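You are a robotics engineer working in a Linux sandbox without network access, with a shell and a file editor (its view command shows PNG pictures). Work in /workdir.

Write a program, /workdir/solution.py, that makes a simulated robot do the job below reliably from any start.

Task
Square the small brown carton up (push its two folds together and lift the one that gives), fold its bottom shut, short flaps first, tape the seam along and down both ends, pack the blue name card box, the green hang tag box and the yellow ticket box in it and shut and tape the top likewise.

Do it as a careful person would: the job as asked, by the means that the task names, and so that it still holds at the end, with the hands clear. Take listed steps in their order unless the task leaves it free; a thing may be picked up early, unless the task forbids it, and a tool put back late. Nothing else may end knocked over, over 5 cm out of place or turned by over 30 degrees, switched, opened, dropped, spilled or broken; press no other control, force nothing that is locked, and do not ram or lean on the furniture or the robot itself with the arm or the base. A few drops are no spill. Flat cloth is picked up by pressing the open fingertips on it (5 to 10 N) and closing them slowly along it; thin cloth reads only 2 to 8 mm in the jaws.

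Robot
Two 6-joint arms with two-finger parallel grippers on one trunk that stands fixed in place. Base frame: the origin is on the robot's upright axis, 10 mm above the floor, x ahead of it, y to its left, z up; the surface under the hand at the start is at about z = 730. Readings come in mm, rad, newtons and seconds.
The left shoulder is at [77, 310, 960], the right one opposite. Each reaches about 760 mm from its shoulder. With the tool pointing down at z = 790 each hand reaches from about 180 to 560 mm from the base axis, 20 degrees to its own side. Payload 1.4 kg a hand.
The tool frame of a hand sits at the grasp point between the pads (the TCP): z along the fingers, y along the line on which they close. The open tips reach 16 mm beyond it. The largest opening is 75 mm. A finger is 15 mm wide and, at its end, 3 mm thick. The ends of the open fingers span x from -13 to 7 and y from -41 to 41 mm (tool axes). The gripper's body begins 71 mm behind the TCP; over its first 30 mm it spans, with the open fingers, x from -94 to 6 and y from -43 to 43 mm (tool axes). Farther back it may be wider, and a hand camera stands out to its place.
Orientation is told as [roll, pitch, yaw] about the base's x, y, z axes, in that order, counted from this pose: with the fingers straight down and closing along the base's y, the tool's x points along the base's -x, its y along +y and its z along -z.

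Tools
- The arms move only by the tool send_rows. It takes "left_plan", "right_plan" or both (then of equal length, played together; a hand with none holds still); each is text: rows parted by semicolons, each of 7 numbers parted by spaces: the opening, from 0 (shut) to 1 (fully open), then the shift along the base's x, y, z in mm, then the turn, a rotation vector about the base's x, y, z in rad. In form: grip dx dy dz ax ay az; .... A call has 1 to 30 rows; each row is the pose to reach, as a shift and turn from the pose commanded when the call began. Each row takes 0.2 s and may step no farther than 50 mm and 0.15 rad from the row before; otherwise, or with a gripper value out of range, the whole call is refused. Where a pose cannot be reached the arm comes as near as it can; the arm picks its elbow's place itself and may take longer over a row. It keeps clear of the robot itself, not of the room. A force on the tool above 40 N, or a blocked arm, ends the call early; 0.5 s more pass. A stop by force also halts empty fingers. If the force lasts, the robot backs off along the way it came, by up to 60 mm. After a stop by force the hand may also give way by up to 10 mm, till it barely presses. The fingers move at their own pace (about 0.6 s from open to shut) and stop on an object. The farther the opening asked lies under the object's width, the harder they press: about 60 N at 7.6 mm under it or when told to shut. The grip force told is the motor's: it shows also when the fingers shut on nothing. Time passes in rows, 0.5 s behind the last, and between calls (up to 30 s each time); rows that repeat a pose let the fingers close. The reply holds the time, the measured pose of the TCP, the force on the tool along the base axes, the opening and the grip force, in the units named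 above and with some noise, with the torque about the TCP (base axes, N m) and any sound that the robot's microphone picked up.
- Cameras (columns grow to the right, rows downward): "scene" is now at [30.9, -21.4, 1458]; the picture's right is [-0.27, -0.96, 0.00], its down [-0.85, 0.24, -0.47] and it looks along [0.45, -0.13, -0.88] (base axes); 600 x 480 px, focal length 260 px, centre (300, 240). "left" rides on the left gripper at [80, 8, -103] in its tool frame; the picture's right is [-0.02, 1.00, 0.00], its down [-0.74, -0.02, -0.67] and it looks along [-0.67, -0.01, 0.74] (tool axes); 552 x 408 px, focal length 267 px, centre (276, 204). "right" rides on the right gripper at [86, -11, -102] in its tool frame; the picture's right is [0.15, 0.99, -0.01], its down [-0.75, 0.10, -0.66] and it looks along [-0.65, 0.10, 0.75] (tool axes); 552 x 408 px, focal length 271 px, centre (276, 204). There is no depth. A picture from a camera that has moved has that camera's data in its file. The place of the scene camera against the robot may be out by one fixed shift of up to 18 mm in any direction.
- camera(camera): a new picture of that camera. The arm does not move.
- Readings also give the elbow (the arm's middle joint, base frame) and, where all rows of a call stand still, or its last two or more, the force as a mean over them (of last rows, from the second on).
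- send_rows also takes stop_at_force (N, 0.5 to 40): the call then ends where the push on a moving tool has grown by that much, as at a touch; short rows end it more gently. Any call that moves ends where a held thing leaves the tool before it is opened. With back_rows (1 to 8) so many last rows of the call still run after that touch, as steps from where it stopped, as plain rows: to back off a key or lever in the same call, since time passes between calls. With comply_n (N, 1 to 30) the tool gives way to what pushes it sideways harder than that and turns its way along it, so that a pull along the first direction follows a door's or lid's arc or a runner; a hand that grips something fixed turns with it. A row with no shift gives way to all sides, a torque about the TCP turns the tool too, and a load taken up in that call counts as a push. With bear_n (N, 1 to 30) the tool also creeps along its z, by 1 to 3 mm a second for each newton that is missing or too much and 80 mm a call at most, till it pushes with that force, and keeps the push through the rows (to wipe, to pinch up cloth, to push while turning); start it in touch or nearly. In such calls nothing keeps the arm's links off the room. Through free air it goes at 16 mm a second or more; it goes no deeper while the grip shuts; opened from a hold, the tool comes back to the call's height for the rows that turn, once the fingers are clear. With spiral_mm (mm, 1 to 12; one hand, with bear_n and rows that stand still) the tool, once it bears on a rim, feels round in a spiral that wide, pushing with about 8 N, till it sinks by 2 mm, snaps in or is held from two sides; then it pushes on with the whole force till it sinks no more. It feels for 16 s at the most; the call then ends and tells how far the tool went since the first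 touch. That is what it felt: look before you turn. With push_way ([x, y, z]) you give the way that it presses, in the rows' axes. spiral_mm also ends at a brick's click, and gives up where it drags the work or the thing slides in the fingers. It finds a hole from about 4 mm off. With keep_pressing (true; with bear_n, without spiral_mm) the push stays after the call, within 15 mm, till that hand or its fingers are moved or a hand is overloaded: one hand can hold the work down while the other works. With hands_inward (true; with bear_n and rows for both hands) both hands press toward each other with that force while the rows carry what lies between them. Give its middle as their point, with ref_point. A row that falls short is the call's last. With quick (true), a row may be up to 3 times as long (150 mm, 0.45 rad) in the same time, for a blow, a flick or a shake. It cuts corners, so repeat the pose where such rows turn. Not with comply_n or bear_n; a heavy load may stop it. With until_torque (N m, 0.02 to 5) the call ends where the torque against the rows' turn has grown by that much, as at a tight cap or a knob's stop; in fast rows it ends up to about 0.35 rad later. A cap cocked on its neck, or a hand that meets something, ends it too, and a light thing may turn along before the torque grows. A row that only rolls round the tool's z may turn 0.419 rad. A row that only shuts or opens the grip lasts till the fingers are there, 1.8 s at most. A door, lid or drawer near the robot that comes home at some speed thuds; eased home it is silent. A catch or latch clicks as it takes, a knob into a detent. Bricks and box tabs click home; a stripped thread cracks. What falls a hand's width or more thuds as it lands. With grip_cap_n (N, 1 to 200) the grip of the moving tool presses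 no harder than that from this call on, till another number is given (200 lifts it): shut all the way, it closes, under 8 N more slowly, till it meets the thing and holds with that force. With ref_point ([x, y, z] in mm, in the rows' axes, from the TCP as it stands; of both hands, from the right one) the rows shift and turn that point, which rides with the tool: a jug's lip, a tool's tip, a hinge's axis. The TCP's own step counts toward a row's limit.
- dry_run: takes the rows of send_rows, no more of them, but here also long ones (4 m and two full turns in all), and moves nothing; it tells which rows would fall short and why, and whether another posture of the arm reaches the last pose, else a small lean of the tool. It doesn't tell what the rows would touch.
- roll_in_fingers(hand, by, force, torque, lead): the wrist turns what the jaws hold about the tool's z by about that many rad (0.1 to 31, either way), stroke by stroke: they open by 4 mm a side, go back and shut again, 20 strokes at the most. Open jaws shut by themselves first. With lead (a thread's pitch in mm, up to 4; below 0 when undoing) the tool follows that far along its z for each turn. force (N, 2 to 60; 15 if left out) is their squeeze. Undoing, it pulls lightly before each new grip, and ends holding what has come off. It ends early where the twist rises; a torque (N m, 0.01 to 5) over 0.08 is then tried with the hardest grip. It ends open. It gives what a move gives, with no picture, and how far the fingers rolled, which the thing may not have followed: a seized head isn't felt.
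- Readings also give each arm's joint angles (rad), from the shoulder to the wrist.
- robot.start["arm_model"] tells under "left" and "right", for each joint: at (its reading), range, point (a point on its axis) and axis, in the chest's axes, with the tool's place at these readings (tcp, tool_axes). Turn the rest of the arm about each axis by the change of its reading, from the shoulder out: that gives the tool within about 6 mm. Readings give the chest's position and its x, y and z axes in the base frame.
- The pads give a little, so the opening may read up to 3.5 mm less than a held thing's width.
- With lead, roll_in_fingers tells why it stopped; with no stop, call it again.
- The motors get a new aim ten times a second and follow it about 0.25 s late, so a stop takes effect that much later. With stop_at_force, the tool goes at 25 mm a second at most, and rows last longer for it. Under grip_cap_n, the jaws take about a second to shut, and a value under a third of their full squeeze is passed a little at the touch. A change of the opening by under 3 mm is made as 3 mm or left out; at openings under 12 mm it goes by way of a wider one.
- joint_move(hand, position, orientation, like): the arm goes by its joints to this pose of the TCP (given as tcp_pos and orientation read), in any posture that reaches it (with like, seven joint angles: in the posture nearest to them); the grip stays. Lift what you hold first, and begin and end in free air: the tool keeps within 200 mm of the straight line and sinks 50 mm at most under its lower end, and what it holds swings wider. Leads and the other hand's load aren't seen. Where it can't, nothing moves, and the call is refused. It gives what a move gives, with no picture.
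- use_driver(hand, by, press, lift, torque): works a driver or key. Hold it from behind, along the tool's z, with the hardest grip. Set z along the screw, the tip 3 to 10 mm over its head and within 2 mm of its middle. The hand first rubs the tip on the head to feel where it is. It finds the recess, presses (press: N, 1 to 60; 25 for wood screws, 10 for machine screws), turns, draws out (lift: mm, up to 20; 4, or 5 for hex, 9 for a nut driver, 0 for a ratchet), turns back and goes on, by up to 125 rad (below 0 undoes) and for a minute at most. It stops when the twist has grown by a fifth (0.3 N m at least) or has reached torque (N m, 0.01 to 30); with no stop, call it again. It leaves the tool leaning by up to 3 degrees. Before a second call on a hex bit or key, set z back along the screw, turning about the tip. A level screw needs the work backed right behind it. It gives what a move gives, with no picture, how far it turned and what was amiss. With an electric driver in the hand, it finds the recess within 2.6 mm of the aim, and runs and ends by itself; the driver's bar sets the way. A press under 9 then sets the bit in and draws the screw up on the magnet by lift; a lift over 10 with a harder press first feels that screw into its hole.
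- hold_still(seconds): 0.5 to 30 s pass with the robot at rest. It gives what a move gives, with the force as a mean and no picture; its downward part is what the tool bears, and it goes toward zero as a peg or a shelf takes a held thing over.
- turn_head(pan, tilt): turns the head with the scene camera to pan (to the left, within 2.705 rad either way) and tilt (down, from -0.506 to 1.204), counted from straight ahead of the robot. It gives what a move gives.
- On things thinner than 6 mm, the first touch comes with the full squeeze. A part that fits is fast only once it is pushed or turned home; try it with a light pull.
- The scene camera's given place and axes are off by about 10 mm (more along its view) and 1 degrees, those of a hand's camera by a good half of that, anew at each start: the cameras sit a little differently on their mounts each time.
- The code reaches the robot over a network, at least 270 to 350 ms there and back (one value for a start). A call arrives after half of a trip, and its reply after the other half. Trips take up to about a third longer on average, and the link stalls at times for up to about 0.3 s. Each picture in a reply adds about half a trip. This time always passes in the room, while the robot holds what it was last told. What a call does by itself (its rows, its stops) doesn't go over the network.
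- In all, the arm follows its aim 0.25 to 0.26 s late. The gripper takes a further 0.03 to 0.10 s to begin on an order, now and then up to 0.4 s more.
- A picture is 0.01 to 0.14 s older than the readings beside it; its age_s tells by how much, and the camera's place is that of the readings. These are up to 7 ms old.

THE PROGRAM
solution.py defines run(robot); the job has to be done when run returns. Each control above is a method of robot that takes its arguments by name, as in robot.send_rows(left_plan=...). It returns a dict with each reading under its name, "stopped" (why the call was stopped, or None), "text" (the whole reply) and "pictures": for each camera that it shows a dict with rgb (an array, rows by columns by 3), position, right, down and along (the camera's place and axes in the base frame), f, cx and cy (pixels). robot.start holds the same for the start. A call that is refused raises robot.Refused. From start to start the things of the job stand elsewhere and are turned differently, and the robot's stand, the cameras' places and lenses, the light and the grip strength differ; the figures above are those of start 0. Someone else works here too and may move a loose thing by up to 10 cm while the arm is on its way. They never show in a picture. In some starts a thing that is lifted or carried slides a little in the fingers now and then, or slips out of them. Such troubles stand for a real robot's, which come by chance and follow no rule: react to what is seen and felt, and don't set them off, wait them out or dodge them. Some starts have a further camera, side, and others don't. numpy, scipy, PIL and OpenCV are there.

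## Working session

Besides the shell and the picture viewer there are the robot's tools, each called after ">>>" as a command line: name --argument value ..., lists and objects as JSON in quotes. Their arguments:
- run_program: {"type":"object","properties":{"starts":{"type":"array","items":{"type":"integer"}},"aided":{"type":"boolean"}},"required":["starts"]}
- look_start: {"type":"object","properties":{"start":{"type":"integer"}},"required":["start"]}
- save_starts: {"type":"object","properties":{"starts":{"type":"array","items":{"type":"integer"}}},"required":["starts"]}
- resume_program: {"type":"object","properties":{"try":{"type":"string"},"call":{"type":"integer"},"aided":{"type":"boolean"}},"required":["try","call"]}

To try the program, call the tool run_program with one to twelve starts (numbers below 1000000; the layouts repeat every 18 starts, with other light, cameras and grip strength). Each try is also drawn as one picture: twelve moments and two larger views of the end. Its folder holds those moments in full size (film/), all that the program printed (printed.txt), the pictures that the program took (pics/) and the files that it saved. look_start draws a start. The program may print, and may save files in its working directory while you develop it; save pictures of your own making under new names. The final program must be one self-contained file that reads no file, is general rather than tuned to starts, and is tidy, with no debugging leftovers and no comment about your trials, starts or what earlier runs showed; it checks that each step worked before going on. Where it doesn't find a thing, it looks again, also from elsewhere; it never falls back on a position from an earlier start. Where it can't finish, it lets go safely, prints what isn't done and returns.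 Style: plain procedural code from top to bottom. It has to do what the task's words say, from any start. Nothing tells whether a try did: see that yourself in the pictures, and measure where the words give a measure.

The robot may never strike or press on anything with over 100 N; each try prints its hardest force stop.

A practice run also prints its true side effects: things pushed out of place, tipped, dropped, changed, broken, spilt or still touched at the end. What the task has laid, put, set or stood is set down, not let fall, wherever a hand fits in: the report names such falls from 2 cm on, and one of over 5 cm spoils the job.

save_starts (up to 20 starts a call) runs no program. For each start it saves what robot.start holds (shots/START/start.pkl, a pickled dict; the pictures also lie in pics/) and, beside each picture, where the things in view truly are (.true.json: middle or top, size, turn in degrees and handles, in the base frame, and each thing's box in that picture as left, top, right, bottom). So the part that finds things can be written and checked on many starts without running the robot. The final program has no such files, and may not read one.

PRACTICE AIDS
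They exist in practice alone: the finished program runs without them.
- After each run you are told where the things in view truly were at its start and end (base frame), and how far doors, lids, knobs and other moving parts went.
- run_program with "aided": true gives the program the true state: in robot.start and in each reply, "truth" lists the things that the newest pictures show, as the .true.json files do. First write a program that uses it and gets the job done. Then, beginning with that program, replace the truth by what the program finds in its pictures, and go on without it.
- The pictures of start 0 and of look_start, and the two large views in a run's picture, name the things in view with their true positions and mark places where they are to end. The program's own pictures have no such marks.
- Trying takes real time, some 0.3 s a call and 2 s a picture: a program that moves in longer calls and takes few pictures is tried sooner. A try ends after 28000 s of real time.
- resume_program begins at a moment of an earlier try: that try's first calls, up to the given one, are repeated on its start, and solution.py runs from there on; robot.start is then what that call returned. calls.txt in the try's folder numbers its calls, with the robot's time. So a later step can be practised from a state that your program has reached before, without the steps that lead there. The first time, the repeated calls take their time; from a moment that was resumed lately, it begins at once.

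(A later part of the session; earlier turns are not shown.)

```bash
cd /workdir && cat src/c_sight.py src/d_survey.py
```

```text
# ---------------------------------------------------------------- fitting outlines to pictures

CORNERS = np.array([[a, b, c] for a in (-1, 1) for b in (-1, 1) for c in (-1, 1)], float)
TIP_CORNER = TIP + [3, 0, 0]
EDGES = [(axis, np.insert([a, b], axis, 0.0)) for axis in range(3) for a in (-1.0, 1.0) for b in (-1.0, 1.0)]


def corners(solid):
    return solid.middle + (CORNERS * solid.half) @ solid.R.T


def in_sight(view, points, margin=6):
    """Which points lie in the picture and are not hidden by the robot."""
    pixels = project(view, points)
    rays = points - view.place
    length = np.linalg.norm(rays, axis=-1)
    seen = (rays @ view.axes[:, 2] > 40) & (pixels > 3).all(-1) & (pixels < np.array(view.rgb.shape[1::-1]) - 4).all(-1)
    for ball in np.vstack(view.arms):
        d = ball[:3] - view.place
        if d @ d > 75 ** 2:
            along = rays @ d / length
            seen &= (along < 0) | (along > length + ball[3]) | (d @ d - along ** 2 > (ball[3] + margin) ** 2)
    if view.place[2] > 880:
        seen &= view.place[0] + rays[..., 0] * np.minimum(1, (view.place[2] - 870) / np.maximum(-rays[..., 2], 1)) > 168
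    return seen


def silhouette(view, solids):
    mask = np.zeros(view.rgb.shape[:2], np.uint8)
    for solid in solids:
        pixels = np.clip(project(view, corners(solid)), -3000, 3000)
        cv2.fillConvexPoly(mask, cv2.convexHull(np.round(pixels * 16).astype(np.int32)), 1, shift=4)
    return mask.astype(np.float32)


def outline(view, solids, spacing=6):
    """Points on the visible outline of the solids: solid's number, place in its axes, pixel, outward normal."""
    number, local, normals = [], [], []
    for i, solid in enumerate(solids):
        eye = (view.place - solid.middle) @ solid.R
        for axis, signs in EDGES:
            if np.sum(signs * eye > solid.half) == 1 and solid.half[axis] > 6:
                count = max(2, int(2 * solid.half[axis] / spacing))
                points = signs + np.outer(np.linspace(-1, 1, count + 2)[1:-1], np.eye(3)[axis])
                out = cross(np.eye(3)[axis], signs * solid.half - eye)
                out = (solid.R @ out * np.sign(out @ signs)) @ view.axes
                number += [i] * count
                local += list(points)
                normals += [unit(out[:2])] * count
    number, local, normals = np.array(number), np.array(local), np.array(normals)
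    points = placed(solids, number, local)
    pixels = project(view, points)
    beside = sample(silhouette(view, solids), pixels[:, None] + normals[:, None] * np.array([[2], [3.5], [6]]))
    keep = (beside.max(1) < 0.5) & in_sight(view, points)
    return number[keep], local[keep], pixels[keep], normals[keep]


def placed(solids, number, local):
    middle, R, half = (np.array([getattr(solid, key) for solid in solids])[number] for key in ("middle", "R", "half"))
    return middle + np.einsum("nij,nj->ni", R, local * half)


def warmth(view):
    """High on brown card; about zero on the table and on anything grey."""
    if not hasattr(view, "warmth"):
        rgb = cv2.GaussianBlur(view.rgb, (0, 0), 0.7) + 12
        view.warmth = np.log(rgb[..., 0] / rgb[..., 2]) * 0.75 + np.log(rgb[..., 0] / rgb[..., 1]) * 0.25
    return view.warmth


def match_outline(view, solids, radius, signal):
    """For each outline point, the place nearby where the signal falls most steeply outward."""
    number, local, pixels, normals = outline(view, solids)
    if not len(number):
        return Record(number=number, local=local, pixels=pixels, normals=normals, expected=0)
    steps = np.arange(-radius - 3, radius + 3.1, 0.5)
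    line = pixels[:, None] + normals[:, None] * steps[:, None]
    tangent = normals[:, None, ::-1] * [1, -1]
    profile = np.mean([sample(signal(view), line + k * tangent) for k in (-1.5, 0, 1.5)], 0)
    fall = -ndimage.gaussian_filter1d(profile, 2, axis=1, order=1)[:, 5:-5] * 7
    steps = steps[5:-5]
    best = 1 + (fall * (1 - 0.4 * (steps / radius) ** 2))[:, 1:-1].argmax(1)
    a, b, c = (fall[np.arange(len(best)), best + k] for k in (-1, 0, 1))
    good = (b > 0.12) & (b >= a) & (b >= c)
    found = pixels + normals * (steps[best] + 0.25 * (c - a) / np.maximum(2 * b - a - c, 1e-6))[:, None]
    return Record(number=number[good], local=local[good], pixels=found[good], normals=normals[good],
                  expected=len(number))


def fit(views, model, start, spread, radii, signal=warmth):
    """Parameters, near the start, at which model(parameters) has the outline that the views show.

    Also gives the share of the outline that is found where the model has it."""
    start, spread = np.array(start, float), np.array(spread, float)

    def misses(z):
        solids = model(start + z * spread)
        return np.concatenate([np.sum((project(view, placed(solids, m.number, m.local)) - m.pixels) * m.normals, 1)
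                               for view, m in zip(views, matches)])

    z = np.zeros(len(start))
    for radius in radii:
        solids = model(start + z * spread)
        matches = [match_outline(view, solids, radius, signal) for view in views]
        miss = misses(z)
        slope = np.column_stack([(misses(z + 0.01 * e) - miss) / 0.01 for e in np.eye(len(z))])
        change = np.zeros(len(z))
        for scale in np.linspace(radius, max(0.5, radius / 5), 6):
            weight = 1 / (1 + ((miss + slope @ change) / scale) ** 2) / (1.5 + scale) ** 2
            change = -np.linalg.solve(slope.T * weight @ slope + np.eye(len(z)), slope.T @ (weight * miss) + z)
        z = z + change
    return start + z * spread, np.sum(np.abs(misses(z)) < 1.5) / max(1, sum(m.expected for m in matches))


# ---------------------------------------------------------------- the carton's shape
# Carton axes: x along the long walls, y from the front wall to the back wall, z toward the bottom flaps.

LENGTH, WIDTH, BOARD, FLAP = 220.0, 140.0, 3.5, 70.5
LONG_HALF, SHORT_HALF = 45.5, 42.0  # half the height of a long wall, of a short wall
FLAT = 2 * DEG
BOTTOM, TOP = 0, 1


def carton_axes(carton):
    return turn(carton.yaw * Z) @ turn((1 - carton.turns) * np.pi / 2 * X)


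def panels(carton):
    """The carton resting on the table: for front, right, back and left in turn the wall, bottom flap and top flap."""
    a, b = LENGTH / 2 * X, WIDTH / 2 * heading(carton.shear)
    hinges = [-a - b, a - b, a + b, b - a, -a - b]
    parts = []
    for k in range(4):
        along, middle = unit(hinges[k + 1] - hinges[k]), (hinges[k] + hinges[k + 1]) / 2
        inward = cross(Z, along)
        middle = middle - BOARD / 2 * inward
        length, half = (WIDTH, SHORT_HALF) if k % 2 else (LENGTH, LONG_HALF)
        parts.append((middle, np.column_stack([along, inward, Z]), [length, BOARD, 2 * half]))
        for end, up in ((BOTTOM, Z), (TOP, -Z)):
            out = np.cos(carton.flaps[end, k]) * up + np.sin(carton.flaps[end, k]) * inward
            parts.append((middle + half * up + FLAP / 2 * out, np.column_stack([along, cross(out, along), out]),
                          [length - 5, BOARD, FLAP]))
    R = carton_axes(carton)
    solids = [block(R @ middle, R @ axes, size) for middle, axes, size in parts]
    bearing_parts = solids if carton.turns % 2 else solids[::3]
    origin = np.r_[carton.place[:2], S.table - min(corners(solid)[:, 2].min() for solid in bearing_parts)]
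    return [block(origin + solid.middle, solid.R, 2 * solid.half) for solid in solids]


def carton_with(carton, **values):
    return Record(**{**vars(carton), **values})


def keep_carton(carton):
    S.carton, S.things["carton"] = carton, panels(carton)


# ---------------------------------------------------------------- finding things on the table

CELL = 3.0
MAP = np.stack(np.meshgrid(np.arange(110, 960, CELL), np.arange(-900, 620, CELL), indexing="ij"), -1)


def colours(rgb, seen=True):
    """Red and blue against green (logs, grey is 0) and brightness."""
    rgb = rgb / S.grey + 2
    return Record(red=np.log(rgb[..., 0] / rgb[..., 1]), blue=np.log(rgb[..., 2] / rgb[..., 1]), light=rgb[..., 1],
                  seen=seen)


def top_view(view, height):
    """The picture laid out on a level plane."""
    points = np.dstack([MAP, np.full(MAP.shape[:2], height)])
    return colours(sample(view.rgb, project(view, points)), in_sight(view, points, 4))


def inland(points):
    """How far these points lie inside the table's edge."""
    cells = np.clip(np.round((points[..., :2] - MAP[0, 0]) / CELL).astype(int), 0, np.array(MAP.shape[:2]) - 1)
    return S.inland[cells[..., 0], cells[..., 1]]


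def best_place(layers, yaws, allowed=True):
    """Where a pattern fits best. layers: pairs of a map and a function that gives the pattern's weight at (x, y)."""
    best = -np.inf, None, None
    reach = max(size for _, _, size in layers)
    x, y = np.meshgrid(*[CELL * np.arange(-int(reach / CELL), int(reach / CELL) + 1)] * 2, indexing="ij")
    for yaw in yaws:
        u, v = np.cos(yaw) * x + np.sin(yaw) * y, np.cos(yaw) * y - np.sin(yaw) * x
        score = 0
        for image, pattern, _ in layers:
            weight = pattern(u, v).astype(np.float32)
            score = score + cv2.filter2D(image.astype(np.float32), -1, weight / weight.sum(),
                                         borderType=cv2.BORDER_CONSTANT) / len(layers)
        score = np.where(allowed, score, -9)
        cell = np.unravel_index(score.argmax(), score.shape)
        if score[cell] > best[0]:
            best = score[cell], np.r_[MAP[cell], 0], yaw
    return best


def patch(x0, x1, y0, y1):
    return lambda x, y: (x > x0) & (x < x1) & (y > y0) & (y < y1)


def is_table(top):
    return top.seen & (top.red < -0.08) & (top.red > -0.33) & (top.blue < -0.02) & (top.blue > -0.33)


def is_card(top):
    return top.seen & (top.red > 0.1) & (top.red < 0.33) & (top.blue < -0.18) & (top.blue > -0.6)


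def find_table(view):
    """Takes grey from the robot's base plate, then finds the table's top and the leaflet that stands on it."""
    plate = np.array([[[x, y, 866] for x in (90, 110, 130) for y in (-130, -90, 60, 100)]], float)
    S.grey = np.median(sample(view.rgb, project(view, plate))[0], 0)
    S.grey /= S.grey[1]
    top = top_view(view, S.table)
    parts, count = ndimage.label(ndimage.binary_opening(is_table(top), iterations=3))
    if not count:
        raise Failed("the table is not seen")
    sizes = np.bincount(parts.ravel())[1:]
    green = np.isin(parts, 1 + np.flatnonzero(sizes > 0.08 * sizes.max()))
    hull = cv2.convexHull(np.argwhere(green)[:, ::-1].astype(np.int32))
    S.inland = CELL * ndimage.distance_transform_edt(cv2.fillConvexPoly(np.zeros(green.shape, np.uint8), hull, 1))
    paper = top.seen & (top.red > -0.06) & (S.inland > 0)
    white = paper & (top.red < 0.09) & (np.abs(top.blue) < 0.14) & (top.light > 0.85 * np.median(top.light[green]))
    score, foot, yaw = best_place([(white, patch(0, 22, -210, 210), 250),
                                   (-1.0 * white, patch(-25, 0, -210, 210), 250),
                                   (paper - 1.0 * is_table(top), patch(0, 110, -210, 210), 250)],
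                                  np.arange(-40, 41, 2) * DEG, MAP[..., 0] > 450)
    if score < 0.25:
        raise Failed("the leaflet is not seen")
    R = turn(yaw * Z)
    slant = R @ turn(LEAFLET_LEAN * Y)
    foot[2] = S.table
    S.things["leaflet"] = [block(foot + slant @ [10, 0, 145], slant, [30, 440, 290]),
                           block(foot + R @ [145, 0, 130], R, [100, 440, 260])]


LEAFLET_LEAN = 20 * DEG


def find_flat_carton(view):
    """The flat carton's place, and its turn but for half a circle."""
    top = top_view(view, S.table + 9)
    score, middle, yaw = best_place([(is_card(top) - 1.0 * is_table(top), patch(-180, 180, -116, 116), 220)],
                                    np.arange(-180, 0, 3) * DEG, S.inland > 30)
    if score < 0.45:
        return None
    return Record(place=middle, yaw=yaw, shear=FLAT, flaps=np.zeros((2, 4)), turns=0)


def carton_values(carton):
    return np.r_[carton.place[:2], carton.yaw, carton.shear, carton.flaps.ravel()]


def carton_from(carton, v):
    return carton_with(carton, place=np.r_[v[:2], 0], yaw=v[2], shear=max(FLAT, v[3]), flaps=v[4:].reshape(2, 4))


def leeway(shear=0.0, flaps=0.0):
    """How far the carton's values may have changed."""
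    return np.r_[15, 15, 0.1, shear, np.broadcast_to(flaps, (2, 4)).ravel()]


def refit_carton(views, carton, spread=leeway(), radii=(5, 3, 2)):
    values, share = fit(views, lambda v: panels(carton_from(carton, v)), carton_values(carton), spread, radii)
    return carton_from(carton, values), share


def drawn_to_card(view, carton, spread):
    """The carton changed so that its silhouette covers most brown card and least else, and how well it does."""
    card = (2.0 * is_card(colours(cv2.GaussianBlur(view.rgb, (0, 0), 0.8))) - 1).astype(np.float32)
    for reach in (70, 15):
        shape = silhouette(view, panels(carton))
        x, y, w, h = cv2.boundingRect(shape.astype(np.uint8))
        window = np.pad(card, reach, constant_values=-1)[y:y + h + 2 * reach, x:x + w + 2 * reach]
        best = cv2.minMaxLoc(cv2.matchTemplate(window, shape[y:y + h, x:x + w], cv2.TM_CCORR))[3]
        middle = np.mean([solid.middle for solid in panels(carton)], 0)
        slope = project(view, middle + [X, Y]) - project(view, middle)
        carton = carton_with(carton, place=carton.place + np.r_[np.linalg.solve(slope.T, np.array(best) - reach), 0])
    values, score = carton_values(carton), np.vdot(silhouette(view, panels(carton)), card)
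    for size in (2, 1, 1, 1, 0.5, 0.5, 0.5, 0.25, 0.25, 0.25):
        for step in np.diag(size * spread)[spread > 0]:
            for trial in (values + step, values - step):
                covered = np.vdot(silhouette(view, panels(carton_from(carton, trial))), card)
                if covered > score:
                    values, score = trial, covered
    return carton_from(carton, values), score


def slot_darkness(views, carton):
    """How dark the slots between the upper layer's flaps are, where this turn of the flat carton has them."""
    along = heading(carton.yaw)
    rows = np.array([[carton.place + (S.table + 12) * Z + x * along + y * cross(Z, along) for x in np.arange(-56, -23, 2)]
                     for y in (-105, -90, -75, -60, 60, 75, 90, 105)])
    dips = []
    for view in views:
        light = sample(view.rgb[..., 0], project(view, rows))[in_sight(view, rows).all(1)]
        dips += list(1 - light.min(1) / np.median(light, 1))
    return np.median(dips) if dips else 0


def right_way_round(views, carton):
    return max((carton, carton_with(carton, yaw=wrap(carton.yaw + np.pi))), key=lambda c: slot_darkness(views, c))


def between_fingertips(views, camera):
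    """The middle between the open fingertips' near corners, in the camera's axes."""
    eye = Record(place=camera.place, axes=camera.axes, f=views[0].f, centre=views[0].centre)
    light = np.percentile([view.rgb.max(2) for view in views], 65, axis=0)
    steps = np.arange(-30, 30.1, 0.25)
    rays = []
    for side in (-1, 1):
        tip, root = project(eye, TIP_CORNER + [[0, 38.3 * side, 0], [0, 40.3 * side, -20]])
        along = unit(tip - root)
        grid = tip + steps[:, None, None] * along + steps[:, None] * along[::-1] * [-1, 1]
        window = sample(light, grid)
        parts = ndimage.label(window < np.percentile(window, [4, 60]).mean())[0]
        cells = np.argwhere(parts == 1 + np.bincount(parts[:8].ravel(), minlength=2)[1:].argmax())
        end = cells[:, 0].max()
        pixel = grid[end, int(round(cells[cells[:, 0] > end - 10, 1].mean()))]
        rays.append(np.r_[(pixel - eye.centre) / eye.f, 1])
    depths = np.linalg.lstsq(np.c_[-rays[0], rays[1]], 76.6 * camera.axes[1], rcond=None)[0]
    return depths @ rays / 2


def calibrate(views, carton):
    """Fits the joints' offsets, the cameras' errors and the table's height to views of the flat carton."""
    arm_spread = np.r_[np.array([0.4, 0.4, 0.4, 2.5, 2.5, 2.5]) * DEG, 7, 7, 7, 0.3, 0.3, 0.5, [0.4 * DEG] * 3]
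    tips = {hand: between_fingertips([view for view in views if view.name == hand], S.camera[hand]) for hand in HANDS}

    def model(v):
        S.table, S.camera["scene"].error = v[3], v[4:10]
        for hand, part in zip(HANDS, (v[10:25], v[25:40])):
            camera = S.camera[hand]
            misplaced = (TIP_CORNER - camera.place) @ camera.axes - turn(part[12:]) @ tips[hand]
            camera.error = part[9:] + np.r_[misplaced, NONE]
            S.arm[hand].offset, S.arm[hand].shift = part[:6], part[6:9]
        for view in views:
            located(view)
        keep_carton(carton_with(carton, place=np.r_[v[:2], 0], yaw=v[2]))
        return S.things["carton"]

    return fit(views, model, np.r_[carton.place[:2], carton.yaw, 740, np.zeros(36)],
               np.r_[20, 20, 0.1, 12, 8, 8, 10, [0.8 * DEG] * 3, arm_spread, arm_spread],
               (45, 35, 25, 16, 10, 6, 4, 3, 2))[1]



# ---------------------------------------------------------------- the three boxes

BOX_SIZE = np.array([97.0, 57.5, 34.5])
BOX_COLOURS = {"blue name card box": lambda top: (top.blue > 0.14) & (top.red < -0.1),
               "green hang tag box": lambda top: (top.red + top.blue < -0.55) & (top.red < -0.28),
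               "yellow ticket box": lambda top: (top.blue < -0.3 - 1.5 * top.red) & (np.abs(top.red - 0.1) < 0.17)}


def unlike_table(view):
    """Zero on the table, lit or in shadow, and high on all else."""
    if not hasattr(view, "unlike_table"):
        rgb = cv2.GaussianBlur(view.rgb, (0, 0), 0.7) + 2
        tint = np.log(rgb[..., ::2] / rgb[..., 1:2])
        top = top_view(view, S.table)
        table = is_table(top) & (S.inland > 0)
        usual = np.median([top.red[table], top.blue[table]], 1) if table.sum() > 300 else [-0.16, -0.14]
        view.unlike_table = np.clip(2.5 * np.linalg.norm(tint - usual - np.log(S.grey[::2]), axis=2) - 0.1, 0, 0.45)
    return view.unlike_table


def box_at(values):
    return block([values[0], values[1], S.table + values[5] / 2], turn(values[2] * Z), values[3:])


def spot_box(view, name):
    """Roughly where the view has this box on the table: x, y and turn."""
    top = top_view(view, S.table + 28)
    colour = top.seen & BOX_COLOURS[name](top)
    lid, label = patch(-50, 50, -30, 30), patch(-38, 38, -19, 19)
    white = top.seen & (np.abs(top.red) < 0.1) & (np.abs(top.blue) < 0.2) & ~is_table(top)
    score, middle, yaw = best_place([(colour, lambda x, y: lid(x, y) & ~label(x, y), 60),
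                                     ((colour | white) - 1.0 * is_table(top), lid, 60)],
                                    np.arange(0, 180, 6) * DEG,
                                    (S.inland > 0) & (ndimage.uniform_filter(1.0 * colour, 33) > 0.04))
    return np.r_[middle[:2], yaw] if score > 0.4 else None


def refit_box(views, values, radii):
    return fit(views, lambda v: [box_at(v)], np.r_[values[:3], BOX_SIZE], [15, 15, 0.15, 5, 3, 2], radii, unlike_table)


# ---------------------------------------------------------------- the tape gun
# Gun axes: x from the handle to the roller, z along the roller. It lies on its side, z up.

GUN_HEIGHT = 29.0
HANDLE = block([-89.5, -17, 0], np.eye(3), [124, 22, 28])
ROLL, ROLL_RADIUS, TAPE_WIDTH = np.array([38.0, 9, 0]), 53.0, 48.0
ROLLER, ROLLER_RADIUS = np.array([141.5, -50.5, 0]), 12.0


def redness(view):
    if not hasattr(view, "redness"):
        rgb = cv2.GaussianBlur(view.rgb, (0, 0), 0.7) / S.grey + 4
        view.redness = np.clip(np.log(rgb[..., 0] / rgb[..., 1]), -0.1, 0.5)
    return view.redness


def gun_parts(place, R):
    """The handle, and the roll as a polygon."""
    across = 2 * ROLL_RADIUS * np.array([np.cos(np.pi / 16), np.sin(np.pi / 16)]) * 1.01
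    roll = [block(place + R @ ROLL, R @ turn(k * np.pi / 8 * Z), [*across, TAPE_WIDTH]) for k in range(8)]
    return [block(place + R @ HANDLE.middle, R @ HANDLE.R, 2 * HANDLE.half), *roll]


def gun_lying(values):
    return np.r_[values[:2], S.table + GUN_HEIGHT], turn(values[2] * Z)


def spot_gun(view):
    """Roughly where the view has the gun on the table: x, y and turn."""
    top = top_view(view, S.table + 42)
    red = top.seen & (top.red > 0.58)
    orange = top.seen & ~red & (top.red > 0.2) & (top.blue < -0.4)

    def ring(inner, outer):
        return lambda x, y: np.abs(2 * np.hypot(x - ROLL[0], y - ROLL[1]) - inner - outer) <= outer - inner

    score, middle, yaw = best_place([(red, patch(-150, -30, -27, -7), 160), (red, ring(0, 33), 160),
                                     (orange, ring(40, 53), 160)], np.arange(-180, 180, 4) * DEG,
                                    ndimage.binary_dilation(S.inland > 0, iterations=30))
    return np.r_[middle[:2], yaw] if score > 0.5 else None


def refit_gun(views, values, radii):
    return fit(views, lambda v: gun_parts(*gun_lying(v)), values, [15, 15, 0.15], radii, redness)

# ---------------------------------------------------------------- looking round

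def survey():
    """Finds the table and the flat carton, and calibrates arms and cameras on the carton."""
    learn_cameras()
    S.table = 740.0
    S.things = {"leaflet": [block([720, -200, 870], np.eye(3), [200, 900, 270])]}
    park(*HANDS)
    S.now = S.robot.turn_head(pan=-0.15, tilt=1.05)
    views = [look("scene")]
    find_table(views[0])
    carton = right_way_round(views, refit_carton(views, find_flat_carton(views[0]), radii=(8, 5, 3, 2))[0])
    keep_carton(carton)
    for hand in HANDS:
        for goal in viewpoints(hand, carton.place + S.table * Z, 7):
            travel(**{hand: goal})
            views.append(look(hand))
        park(hand)
    calibrate(views, carton)
    for hand in HANDS:
        S.arm[hand].goal = aim(where(hand), true_pose(hand)[1], OPEN)
    view = look("scene")
    find_table(view)
    note_loose_things(view)


def note_box(views, name):
    """Looks for a box in the first view, measures it in all, and tells whether it was found."""
    rough = spot_box(views[0], name)
    if rough is None:
        return False
    values, share = refit_box(views, rough, (8, 5, 3, 2) if views[0].name in HANDS else (4, 3, 2))
    if share > 0.3:
        S.things[name] = [box_at(values)]
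    return share > 0.3


def keep_gun(values):
    S.gun = values
    place, R = gun_lying(values)
    S.things["gun"] = [gun_parts(place, R)[0], block(place + R @ [25, 9, 0], R, [130, 106, 58]),
                       block(place + R @ [115, -32, 0], R, [80, 64, 58])]


def note_gun(views):
    rough = spot_gun(views[0])
    if rough is not None:
        keep_gun(refit_gun(views, rough, (8, 5, 3, 2) if views[0].name in HANDS else (4, 3, 2))[0])
    return rough is not None


def note_loose_things(view):
    for name in BOX_COLOURS:
        note_box([view], name)
    note_gun([view])


def locate_carton(guesses, **freedom):
    """With the arms out of the way, finds which of the guesses the carton is like, and where it is."""
    park(*HANDS)
    view = look("scene")
    spread = leeway(**freedom)
    rough = [drawn_to_card(view, carton_with(guess, yaw=guess.yaw + change * DEG), spread)
             for guess in guesses for change in (0, -25, 25)]
    carton, share, _ = max(((*refit_carton([view], carton, spread), covered) for carton, covered in rough),
                           key=lambda found: (2 + found[1]) * found[2])
    if share < 0.3:
        raise Failed("the carton is not as it should be")
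    keep_carton(carton)
    return carton
```

```bash
cd /workdir && cat src/e_boxes.py src/f_square.py src/g_turn.py src/h_fold.py src/i_tape.py
```

```text
# ---------------------------------------------------------------- handling the boxes

BOX_GRIP, BOX_WEIGHT = 20, 1.8


def box_grasps(box):
    """Ways to take a box across its width, the upright ones first."""
    return [aim(np.r_[box.middle[:2], S.table + 19], tool_axes(np.sin(tilt) * side - np.cos(tilt) * Z, side), OPEN,
                point=np.array([0, 0, 6.0]))
            for tilt in np.array([0, -10, 10, -20, 20, -30]) * DEG for side in (box.R[:, 0], -box.R[:, 0])]


def carried_to(goal, solid, middle, R):
    """The goal that goes along when the solid is put at this middle with these axes."""
    change = R @ solid.R.T
    return changed(goal, place=middle + change @ (goal.place - solid.middle), R=change @ goal.R)


def take_up(hand, solids, weight):
    """From now on the arm bears this weight and keeps these solids clear too."""
    p, R = true_pose(hand)
    S.arm[hand].load = weight, (solids[0].middle - p) @ R
    S.arm[hand].carried = np.vstack([np.c_[(corners(solid) - p) @ R, np.zeros(8)] for solid in solids])


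def let_go(hand):
    S.arm[hand].load, S.arm[hand].carried = (0.0, NONE), []


def look_over_box(name):
    box = S.things[name][0]
    for goal in viewpoints("left", box.middle, 3, (200, 260), 55 * DEG)[::-1] or viewpoints("left", box.middle, 2):
        travel(left=goal)
        if note_box([look("left")], name):
            return S.things[name][0]
    raise Failed(f"the {name} is not found")


def draw_box_nearer(name):
    box = S.things[name][0]
    back = unit(([60, 300, 0] - box.middle) * [1, 1, 0])
    top = box.middle + box.half[2] * Z
    above, touch = easiest("left", ([aim(top + 40 * Z, R), aim(top, R)] for tilt in np.arange(30, 71, 10) * DEG
                                    for R in [tool_axes(-np.sin(tilt) * back - np.cos(tilt) * Z, cross(Z, back))]), name)
    travel(left=above)
    move(8, left=[touch, changed(touch, push=-7 * Z), changed(touch, 110 * back, push=3 * back - 7 * Z),
                  changed(touch, 105 * back), changed(above, 105 * back)])
    S.things[name] = [block(box.middle + 100 * back, box.R, 2 * box.half)]


def move_box(name, middle, yaw):
    """Puts a box elsewhere on the table."""
    for attempt in range(5):
        box = look_over_box(name)
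        plans = [[changed(g, 75 * Z), g, changed(put, 75 * Z), put] for g in box_grasps(box) for half in (0, np.pi)
                 for put in [carried_to(g, box, np.r_[middle[:2], box.middle[2]], turn((yaw + half) * Z))]]
        above, grasp, over, put = plan = easiest("left", plans, name)
        if reach_margin("left", plan) < 3 * DEG:
            draw_box_nearer(name)
            continue
        travel(left=above)
        move(12, left=changed(grasp, 32 * Z))
        settle("left", within=2)
        move(8, left=grasp)
        move(options=dict(grip_cap_n=BOX_GRIP), left=[changed(grasp, opening=0)] * 7)
        del S.things[name]
        take_up("left", [box], BOX_WEIGHT)
        move(15, left=changed(above, opening=0))
        travel(25, left=changed(over, opening=0))
        move(10, left=changed(put, -Z, opening=0))
        let_go("left")
        move(15, left=[put, put, put, over])
        S.things[name] = [block(np.r_[middle[:2], box.middle[2]], turn(yaw * Z), 2 * box.half)]
        return


def clear_boxes_from(zone):
    """Moves each box that lies in the zone, a list of solids, to the nearest free place within easy reach."""
    shoulder = np.array([60, 300, S.table + 15])
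    places = np.c_[MAP[::4, ::4].reshape(-1, 2), np.full(MAP[::4, ::4, 0].size, shoulder[2])]
    radius = np.linalg.norm(places - shoulder, axis=1)
    ends = places + np.array([-22, 22])[:, None, None] * (places - shoulder) / radius[:, None]
    for name in sorted(BOX_COLOURS, key=lambda name: -S.things[name][0].middle[1]):
        box = S.things[name][0]
        if min(distances(np.vstack([corners(box), box.middle]), solid).min() for solid in zone) > 0:
            continue
        room = np.min([distances(ends, solid) - 72 for solid in obstacles(name)]
                      + [distances(ends, solid) - 42 for solid in zone] + [inland(ends) - 48], axis=(0, 1))
        room = np.min([room, radius - 260, 560 - radius, places[:, 0] - 290], axis=0)
        best = np.argmin(np.linalg.norm(places - box.middle, axis=1) - 20 * np.minimum(room, 0))
        move_box(name, places[best], bearing(places[best] - shoulder))

# ---------------------------------------------------------------- squaring the carton up

def leaning(inward, tilt, pitch=0):
    """Fingers that close along a level direction and lean that way by tilt, and away from the robot by pitch."""
    ahead = cross(Z, inward) * np.sign(-inward[1])
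    down = np.sin(pitch * DEG) * ahead - np.cos(pitch * DEG) * Z
    return tool_axes(np.sin(tilt * DEG) * inward + np.cos(tilt * DEG) * down, -ahead)


def floor_area(place, yaw, x0, x1, y0, y1):
    R = turn(yaw * Z)
    return block(np.r_[place[:2], S.table + 30] + R @ [(x0 + x1) / 2, (y0 + y1) / 2, 0], R, [x1 - x0, y1 - y0, 60])


def rim(solid):
    """Points round a solid's foot."""
    loop = corners(solid)[[0, 2, 6, 4, 0]] + 10 * Z
    return np.vstack([np.linspace(a, b, 10) for a, b in zip(loop, loop[1:])])


def room_round(solid):
    points = rim(solid)
    return min(distances(points, part).min() for part in S.things["leaflet"] + S.things["gun"])


def choose_work_place():
    """Where the carton is to stand: on the table, facing the robot, in reach of both arms and clear of all else."""
    def cost(place):
        yaw = bearing(place) - np.pi / 2
        room = [inland(rim(floor_area(place, yaw, -115, 115, -75, 75))).min() - 25, inland(place) - 100,
                room_round(floor_area(place, yaw, -115, 255, -116, 116)) - 30,
                room_round(floor_area(place, yaw, 250, 340, -30, 100)) - 15]
        return np.linalg.norm((place - [420, -70, 0]) * [1, 0.6, 0]) - 5 * np.minimum(room, 0).sum()

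    place = min((np.array([x, y, 0.0]) for x in range(380, 531, 10) for y in range(-120, 41, 10)), key=cost)
    S.work = Record(place=place, yaw=bearing(place) - np.pi / 2)


def sliding_way(carton):
    """The flat carton's poses on its way to the work place."""
    end = S.work.place + WIDTH / 2 * heading(S.work.yaw)
    swing = wrap(S.work.yaw - carton.yaw)
    shifts = sorted((np.array([x, y, 0.0]) for x in range(-120, 61, 15) for y in range(-60, 151, 15)), key=np.linalg.norm)
    way = []
    for part in np.linspace(0, 1, 2 + int(abs(swing) / (12 * DEG)))[1:-1]:
        place, yaw = carton.place + part * (end - carton.place), carton.yaw + part * swing
        free = (shift for shift in shifts if room_round(floor_area(place + shift, yaw, -182, 182, -116, 116)) > 25)
        way.append((place + next(free, NONE), yaw))
    return way + [(end, carton.yaw + swing)]


def make_room():
    choose_work_place()
    zone = [floor_area(place, yaw, -195, 195, -130, 130) for place, yaw in sliding_way(S.carton)]
    clear_boxes_from(zone + [floor_area(S.work.place, S.work.yaw, -275, 300, -140, 140)])


def slide_flat_carton():
    """Slides the flat carton to the work place under two fingertips."""
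    for stroke in range(9):
        carton = locate_carton([S.carton])
        way = [(carton.place, carton.yaw)] + sliding_way(carton)[:5]
        if len(way) == 2 and np.linalg.norm(way[1][0] - carton.place) < 18 and abs(way[1][1] - carton.yaw) < 6 * DEG:
            return
        swing = way[-1][1] - carton.yaw
        paths = {}
        for hand in HANDS:
            spots = np.array([place + (S.table + 9) * Z - SIDE[hand] * 92 * heading(S.work.yaw + yaw - carton.yaw - swing / 2)
                              for place, yaw in way])
            drags = [NONE] + [3 * unit(step + 1e-6) for step in np.diff(spots, axis=0)]
            paths[hand] = easiest(hand, ([aim(spot, leaning(SIDE[hand] * heading(S.work.yaw), 20, pitch), push=drag - 5 * Z)
                                          for spot, drag in zip(spots, drags)] for pitch in (0, 15, -15, 30, 45)), "carton")
        travel(**{hand: changed(path[0], 50 * Z, push=NONE) for hand, path in paths.items()})
        move(10, **{hand: [changed(path[0], push=NONE), path[0]] for hand, path in paths.items()})
        move(7, **{hand: path[1:] for hand, path in paths.items()})
        move(12, **{hand: [changed(path[-1], up * Z, push=NONE) for up in (0, 50)] for hand, path in paths.items()})
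    raise Failed("the flat carton does not slide to the work place")


def raise_fold(carton, height, overbend):
    """The left fingertips stop the left fold; the right ones push the other toward it, lift it and take it over."""
    u, start = heading(carton.yaw), carton.shear / DEG
    hinge = carton.place + (LENGTH - WIDTH * np.cos(carton.shear)) / 2 * u + S.table * Z
    lower_finger = TIP + [0, -12, 0]

    def fold(angle):
        return hinge + (WIDTH + 1) * (np.cos(angle * DEG) * u + np.sin(angle * DEG) * Z) + (height - 5) * Z

    def pusher(angle, pitch):
        return aim(fold(angle), leaning(-u, np.interp(angle, [0, 45, 90, 130], [38, 48, 42, 36]), pitch), 24,
                   point=lower_finger)

    pitch = max((0, 8, 16, 24), key=lambda p: min(0.15, reach_margin("right", [pusher(a, p) for a in (0, 45, 90, 135)])))
    stop = easiest("left", ([aim(hinge - (LENGTH + 14) * u, leaning(u, 38, p))] for p in (0, 8, 16, 24)), "carton")[0]
    ready = changed(pusher(start, pitch), 16 * u)
    travel(left=changed(stop, 40 * Z - 10 * u), right=changed(ready, 35 * Z + 10 * u))
    move(8, left=changed(stop, 8 * Z), right=changed(ready, 4 * Z))
    settle(*HANDS, within=2)
    move(4, left=[changed(stop, -2 * Z), changed(stop, -2 * Z, push=-8 * Z)])
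    stop = changed(stop, place=where("left"))
    if start < 5:
        down = changed(ready, -(height + 2) * Z)
        move(4, right=[down, changed(down, push=-3 * Z)])
        hinge[2] = where("right", lower_finger)[2]
        ready = changed(pusher(start, pitch), 16 * u)
    move(4, right=ready)
    settle("right", within=1.2)
    hinge += u * ((stop.place - hinge) @ u + LENGTH + 4)
    move(3, right=changed(pusher(start, pitch), -8 * u))

    def squeeze(angle, force, down=0):
        line = unit(fold(angle) - stop.place)
        return changed(stop, push=force * line * [1, 1, 0] - 8 * Z), changed(pusher(angle, pitch), push=-force * line - down * Z)

    def go(*stages):
        left, right = zip(*(squeeze(*stage) for stage in stages))
        move(5, left=list(left), right=list(right))

    def need(angle):
        return np.interp(angle, [6, 12, 25, 40, 55, 70, 85], [26, 22, 15, 10, 7, 5, 4])

    if start < 5:
        go((2, 8), (4.5, 16), (6, 24), (7.5, 26))
    go((max(start, 10), need(start) / 1.1),
       *[(a, need(a), np.interp(a, [60, 85], [0, 5])) for a in (15, 25, 40, 55, 70, 85) if a > start])
    move(10, left=[stop, changed(stop, 15 * Z - 20 * u), changed(stop, 120 * Z - 120 * u)])
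    move(7, right=[squeeze(a, 1, 6)[1] for a in np.linspace(95, overbend, 5)])
    move(7, right=[squeeze(a, 0, down)[1] for a, down in ((115, 3), (100, 1), (88, 0))]
         + [changed(pusher(88, pitch), 40 * u + 30 * Z)])
    return hinge - LENGTH / 2 * u


def square_up():
    overbend = 135
    for height in (6.5, 8.5, 5, 7.5, 10, 6):
        carton = S.carton
        front = raise_fold(carton, height, overbend) * [1, 1, 0]
        guesses = [carton_with(carton, shear=shear, place=front + WIDTH / 2 * np.cos(shear) * heading(carton.yaw))
                   for shear in np.array([88, 2, 20, 40, 60, 110]) * DEG]
        keep_carton(guesses[0])
        shear = locate_carton(guesses, shear=0.2).shear / DEG
        if shear > 84:
            return
        if shear > 70:
            overbend += 89 - shear
    raise Failed("the carton does not stay square")

# ---------------------------------------------------------------- standing the carton up and turning it over

FRONT, RIGHT, BACK, LEFT = range(4)
FLAP_GRIP = 25


def middle_of(carton):
    return np.mean([wall.middle for wall in panels(carton)[::3]], 0)


def with_flaps(carton, end, ks, angle):
    flaps = carton.flaps.copy()
    flaps[end, ks] = angle * DEG
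    return carton_with(carton, flaps=flaps)


def pinch(hand, carton, end, k, slant):
    """The hand holding a long flap by its faces, the fingers slanting in from the hand's own side."""
    flap = panels(carton)[3 * k + 1 + end]
    out, inward = flap.R[:, 2], SIDE[hand] * heading(carton.yaw)
    return aim(flap.middle + 14 * out - 20 * inward, tool_axes(np.sin(slant) * inward - np.cos(slant) * out, -inward), point=NONE)


def stand_up(place, yaw):
    """Takes the lying carton by the upper flap that faces the robot and stands it on its far end."""
    carton = S.carton
    end, k = (BOTTOM, BACK) if carton.turns == 0 else (TOP, FRONT)
    stages = [with_flaps(carton_with(carton, place=carton.place + part * (place - carton.place),
                                     yaw=carton.yaw + part * wrap(yaw - carton.yaw), turns=carton.turns + part),
                         end, k, np.interp(part, [0, 0.4, 1], [-24, 0, 6])) for part in np.linspace(0, 1, 7)]
    plans = ([changed(pinch("right", stage, end, k, slant * DEG), 4 * Z) for stage in stages] for slant in (35, 45, 25, 55))
    before, *path = easiest("right", ([changed(plan[0], -55 * plan[0].R[:, 2] - 14 * Z, opening=OPEN), *plan] for plan in plans),
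                            "carton")
    travel(right=before)
    settle("right", within=3)
    move(10, right=changed(path[0], -14 * Z, opening=OPEN))
    move(options=dict(grip_cap_n=FLAP_GRIP), right=[changed(path[0], -down * Z) for down in (12, 9, 6, 3, 0, 0, 0)])
    move(20, right=[changed(goal, 35 * Z) for goal in path[1:]])
    move(8, right=changed(path[-1], -4 * Z))
    move(15, right=[changed(path[-1], up * Z, opening=50) for up in (-4, -4, -4, 55)])
    keep_carton(with_flaps(stages[-1], end, k, 0))
    locate_carton([S.carton, carton], shear=0.15)

# ---------------------------------------------------------------- folding the flaps

def upper_end():
    return BOTTOM if S.carton.turns == 1 else TOP


def on_flap(k, angle, radius):
    """The place on an upper flap's outer face at this distance from its hinge, and the way that shuts it."""
    wall = panels(S.carton)[3 * k]
    inward, c, s = wall.R[:, 1], np.cos(angle * DEG), np.sin(angle * DEG)
    hinge, way = wall.middle + wall.half[2] * Z + BOARD / 2 * inward, c * inward - s * Z
    return hinge + radius * (c * Z + s * inward) - BOARD * way, way


def set_flaps(ks, angle):
    keep_carton(with_flaps(S.carton, upper_end(), ks, angle))


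def pad_on_flap(k, angle, radius, R, opening, force, shift=NONE):
    """The fingers astride an upper flap, the outer one's pad on its face. Only the pads grip the card."""
    place, way = on_flap(k, angle, radius)
    outer = -np.sign(R[:, 1] @ on_flap(k, 0, 0)[1])
    return aim(place + shift, R, opening, force * way, TIP + outer * opening / 2 * Y)


def come_astride(paths, ks):
    ready = {hand: changed(paths[hand][0], -8 * on_flap(k, 0, 0)[1]) for hand, k in zip(HANDS, ks)}
    travel(**{hand: changed(ready[hand], 45 * Z) for hand in HANDS})
    settle(*HANDS, within=3)
    move(10, **ready)


def fold_short_flaps():
    """Both hands fold the short flaps at once, and far past level, as the card springs back."""
    keep_carton(carton_with(S.carton, shear=np.pi / 2))
    u = heading(S.carton.yaw)
    paths = {hand: [pad_on_flap(k, angle, np.interp(angle, [90, 165], [50, 46]), leaning(SIDE[hand] * u, tilt, 20), 28, min(2.5, angle / 20))
                    for angle in range(0, 166, 15) for tilt in [np.interp(angle, [110, 165], [18, 6])]]
             for hand, k in zip(HANDS, (LEFT, RIGHT))}
    come_astride(paths, (LEFT, RIGHT))
    move(6, **paths); angles('short','scene')
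    move(10, **{hand: [changed(goal, push=NONE) for goal in paths[hand][:5:-1]]
                + [changed(paths[hand][6], 85 * Z - SIDE[hand] * 50 * u, push=NONE)] for hand in HANDS}); angles('off','scene')
    set_flaps([LEFT, RIGHT], 88)
    locate_carton([S.carton], shear=0.04)


def fold_long_flaps(along):
    """The right hand folds the far flap and the left hand the near one; then the left fingers hold both down."""
    u = heading(S.carton.yaw)
    ahead = cross(Z, u)
    near, far = (FRONT, BACK) if upper_end() == BOTTOM else (BACK, FRONT)

    def axes(hand, tilt, pitch):
        return tool_axes(leaning(SIDE[hand] * u, tilt, pitch)[:, 2], -SIDE[hand] * u)

    paths = {"left": [pad_on_flap(near, angle, 46, axes("left", 35, pitch), opening, force, along * u)
                      for angle, pitch, opening, force in ((0, 15, 28, 0), (15, 15, 28, 2), (30, 15, 28, 4), (42, 15, 28, 5),
                                                           (55, 15, 34, 6), (70, 10, 48, 7), (82, 4, 48, 7), (90, 0, 48, 9))],
             "right": [pad_on_flap(far, angle, 46, axes("right", 50, 0), 28, force, (along + 60) * u)
                       for angle, force in ((0, 0), (18, 2), (36, 4), (54, 5), (70, 6), (84, 7), (90, 7), (90, 7))]}
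    come_astride(paths, (near, far))
    for k in range(1,8):
        move(6, **{h:paths[h][k] for h in HANDS}); angles('long','scene'); print('      ',felt('left'),felt('right'))
    set_flaps([near, far], 90)
    move(10, left=[changed(paths["left"][-1], push=-17 * Z)] * 2,
         right=[changed(paths["right"][-1], shift, push=NONE) for shift in (NONE, 50 * (Z + u))]); angles('held','scene')

# ---------------------------------------------------------------- handling the tape gun

GUN_WEIGHT, GUN_MIDDLE = 4.5, np.array([15.0, -8, 0])
GUN_HOLD = np.array([-58.0, -17, -2])


def gun_grasp(values, way):
    """The hand on the handle of the lying gun, its camera toward the roll (way 1) or away from it (way -1)."""
    place, R = gun_lying(values)
    return aim(place + R @ GUN_HOLD, tool_axes(-Z, way * R[:, 0]), 60, point=-6 * X)


def pick_gun(hand, way):
    grasp = gun_grasp(S.gun, way)
    travel(**{hand: changed(grasp, 70 * Z)})
    settle(hand, within=2)
    move(10, **{hand: grasp})
    settle(hand, within=2)
    move(options=dict(grip_cap_n=200), **{hand: [changed(grasp, opening=0)] * 5})
    solids = S.things.pop("gun")
    place, R = gun_lying(S.gun)
    take_up(hand, [block(place + R @ GUN_MIDDLE, R, NONE)] + solids, GUN_WEIGHT)
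    S.held = Record(roller=grasp.point + (place + R @ ROLLER - grasp.place) @ grasp.R, axes=grasp.R.T @ R)
    move(12, **{hand: changed(grasp, 80 * Z, opening=0)})


def put_gun(hand, values, way):
    put = changed(gun_grasp(values, way), opening=0)
    travel(22, **{hand: changed(put, 60 * Z)})
    settle(hand, within=3)
    move(8, **{hand: put})
    let_go(hand)
    move(12, **{hand: [put] + [changed(put, up * Z, opening=60) for up in (0, 0, 0, 70)]})
    keep_gun(values)


def roller_at(place, way, pitch, push=NONE):
    """The gun's roller at this place, the handle leading along the way and raised by pitch."""
    x = -np.cos(pitch * DEG) * way - np.sin(pitch * DEG) * Z
    z = cross(Z, way)
    return aim(place, np.column_stack([x, cross(z, x), z]) @ S.held.axes.T, 0, push, S.held.roller)
```

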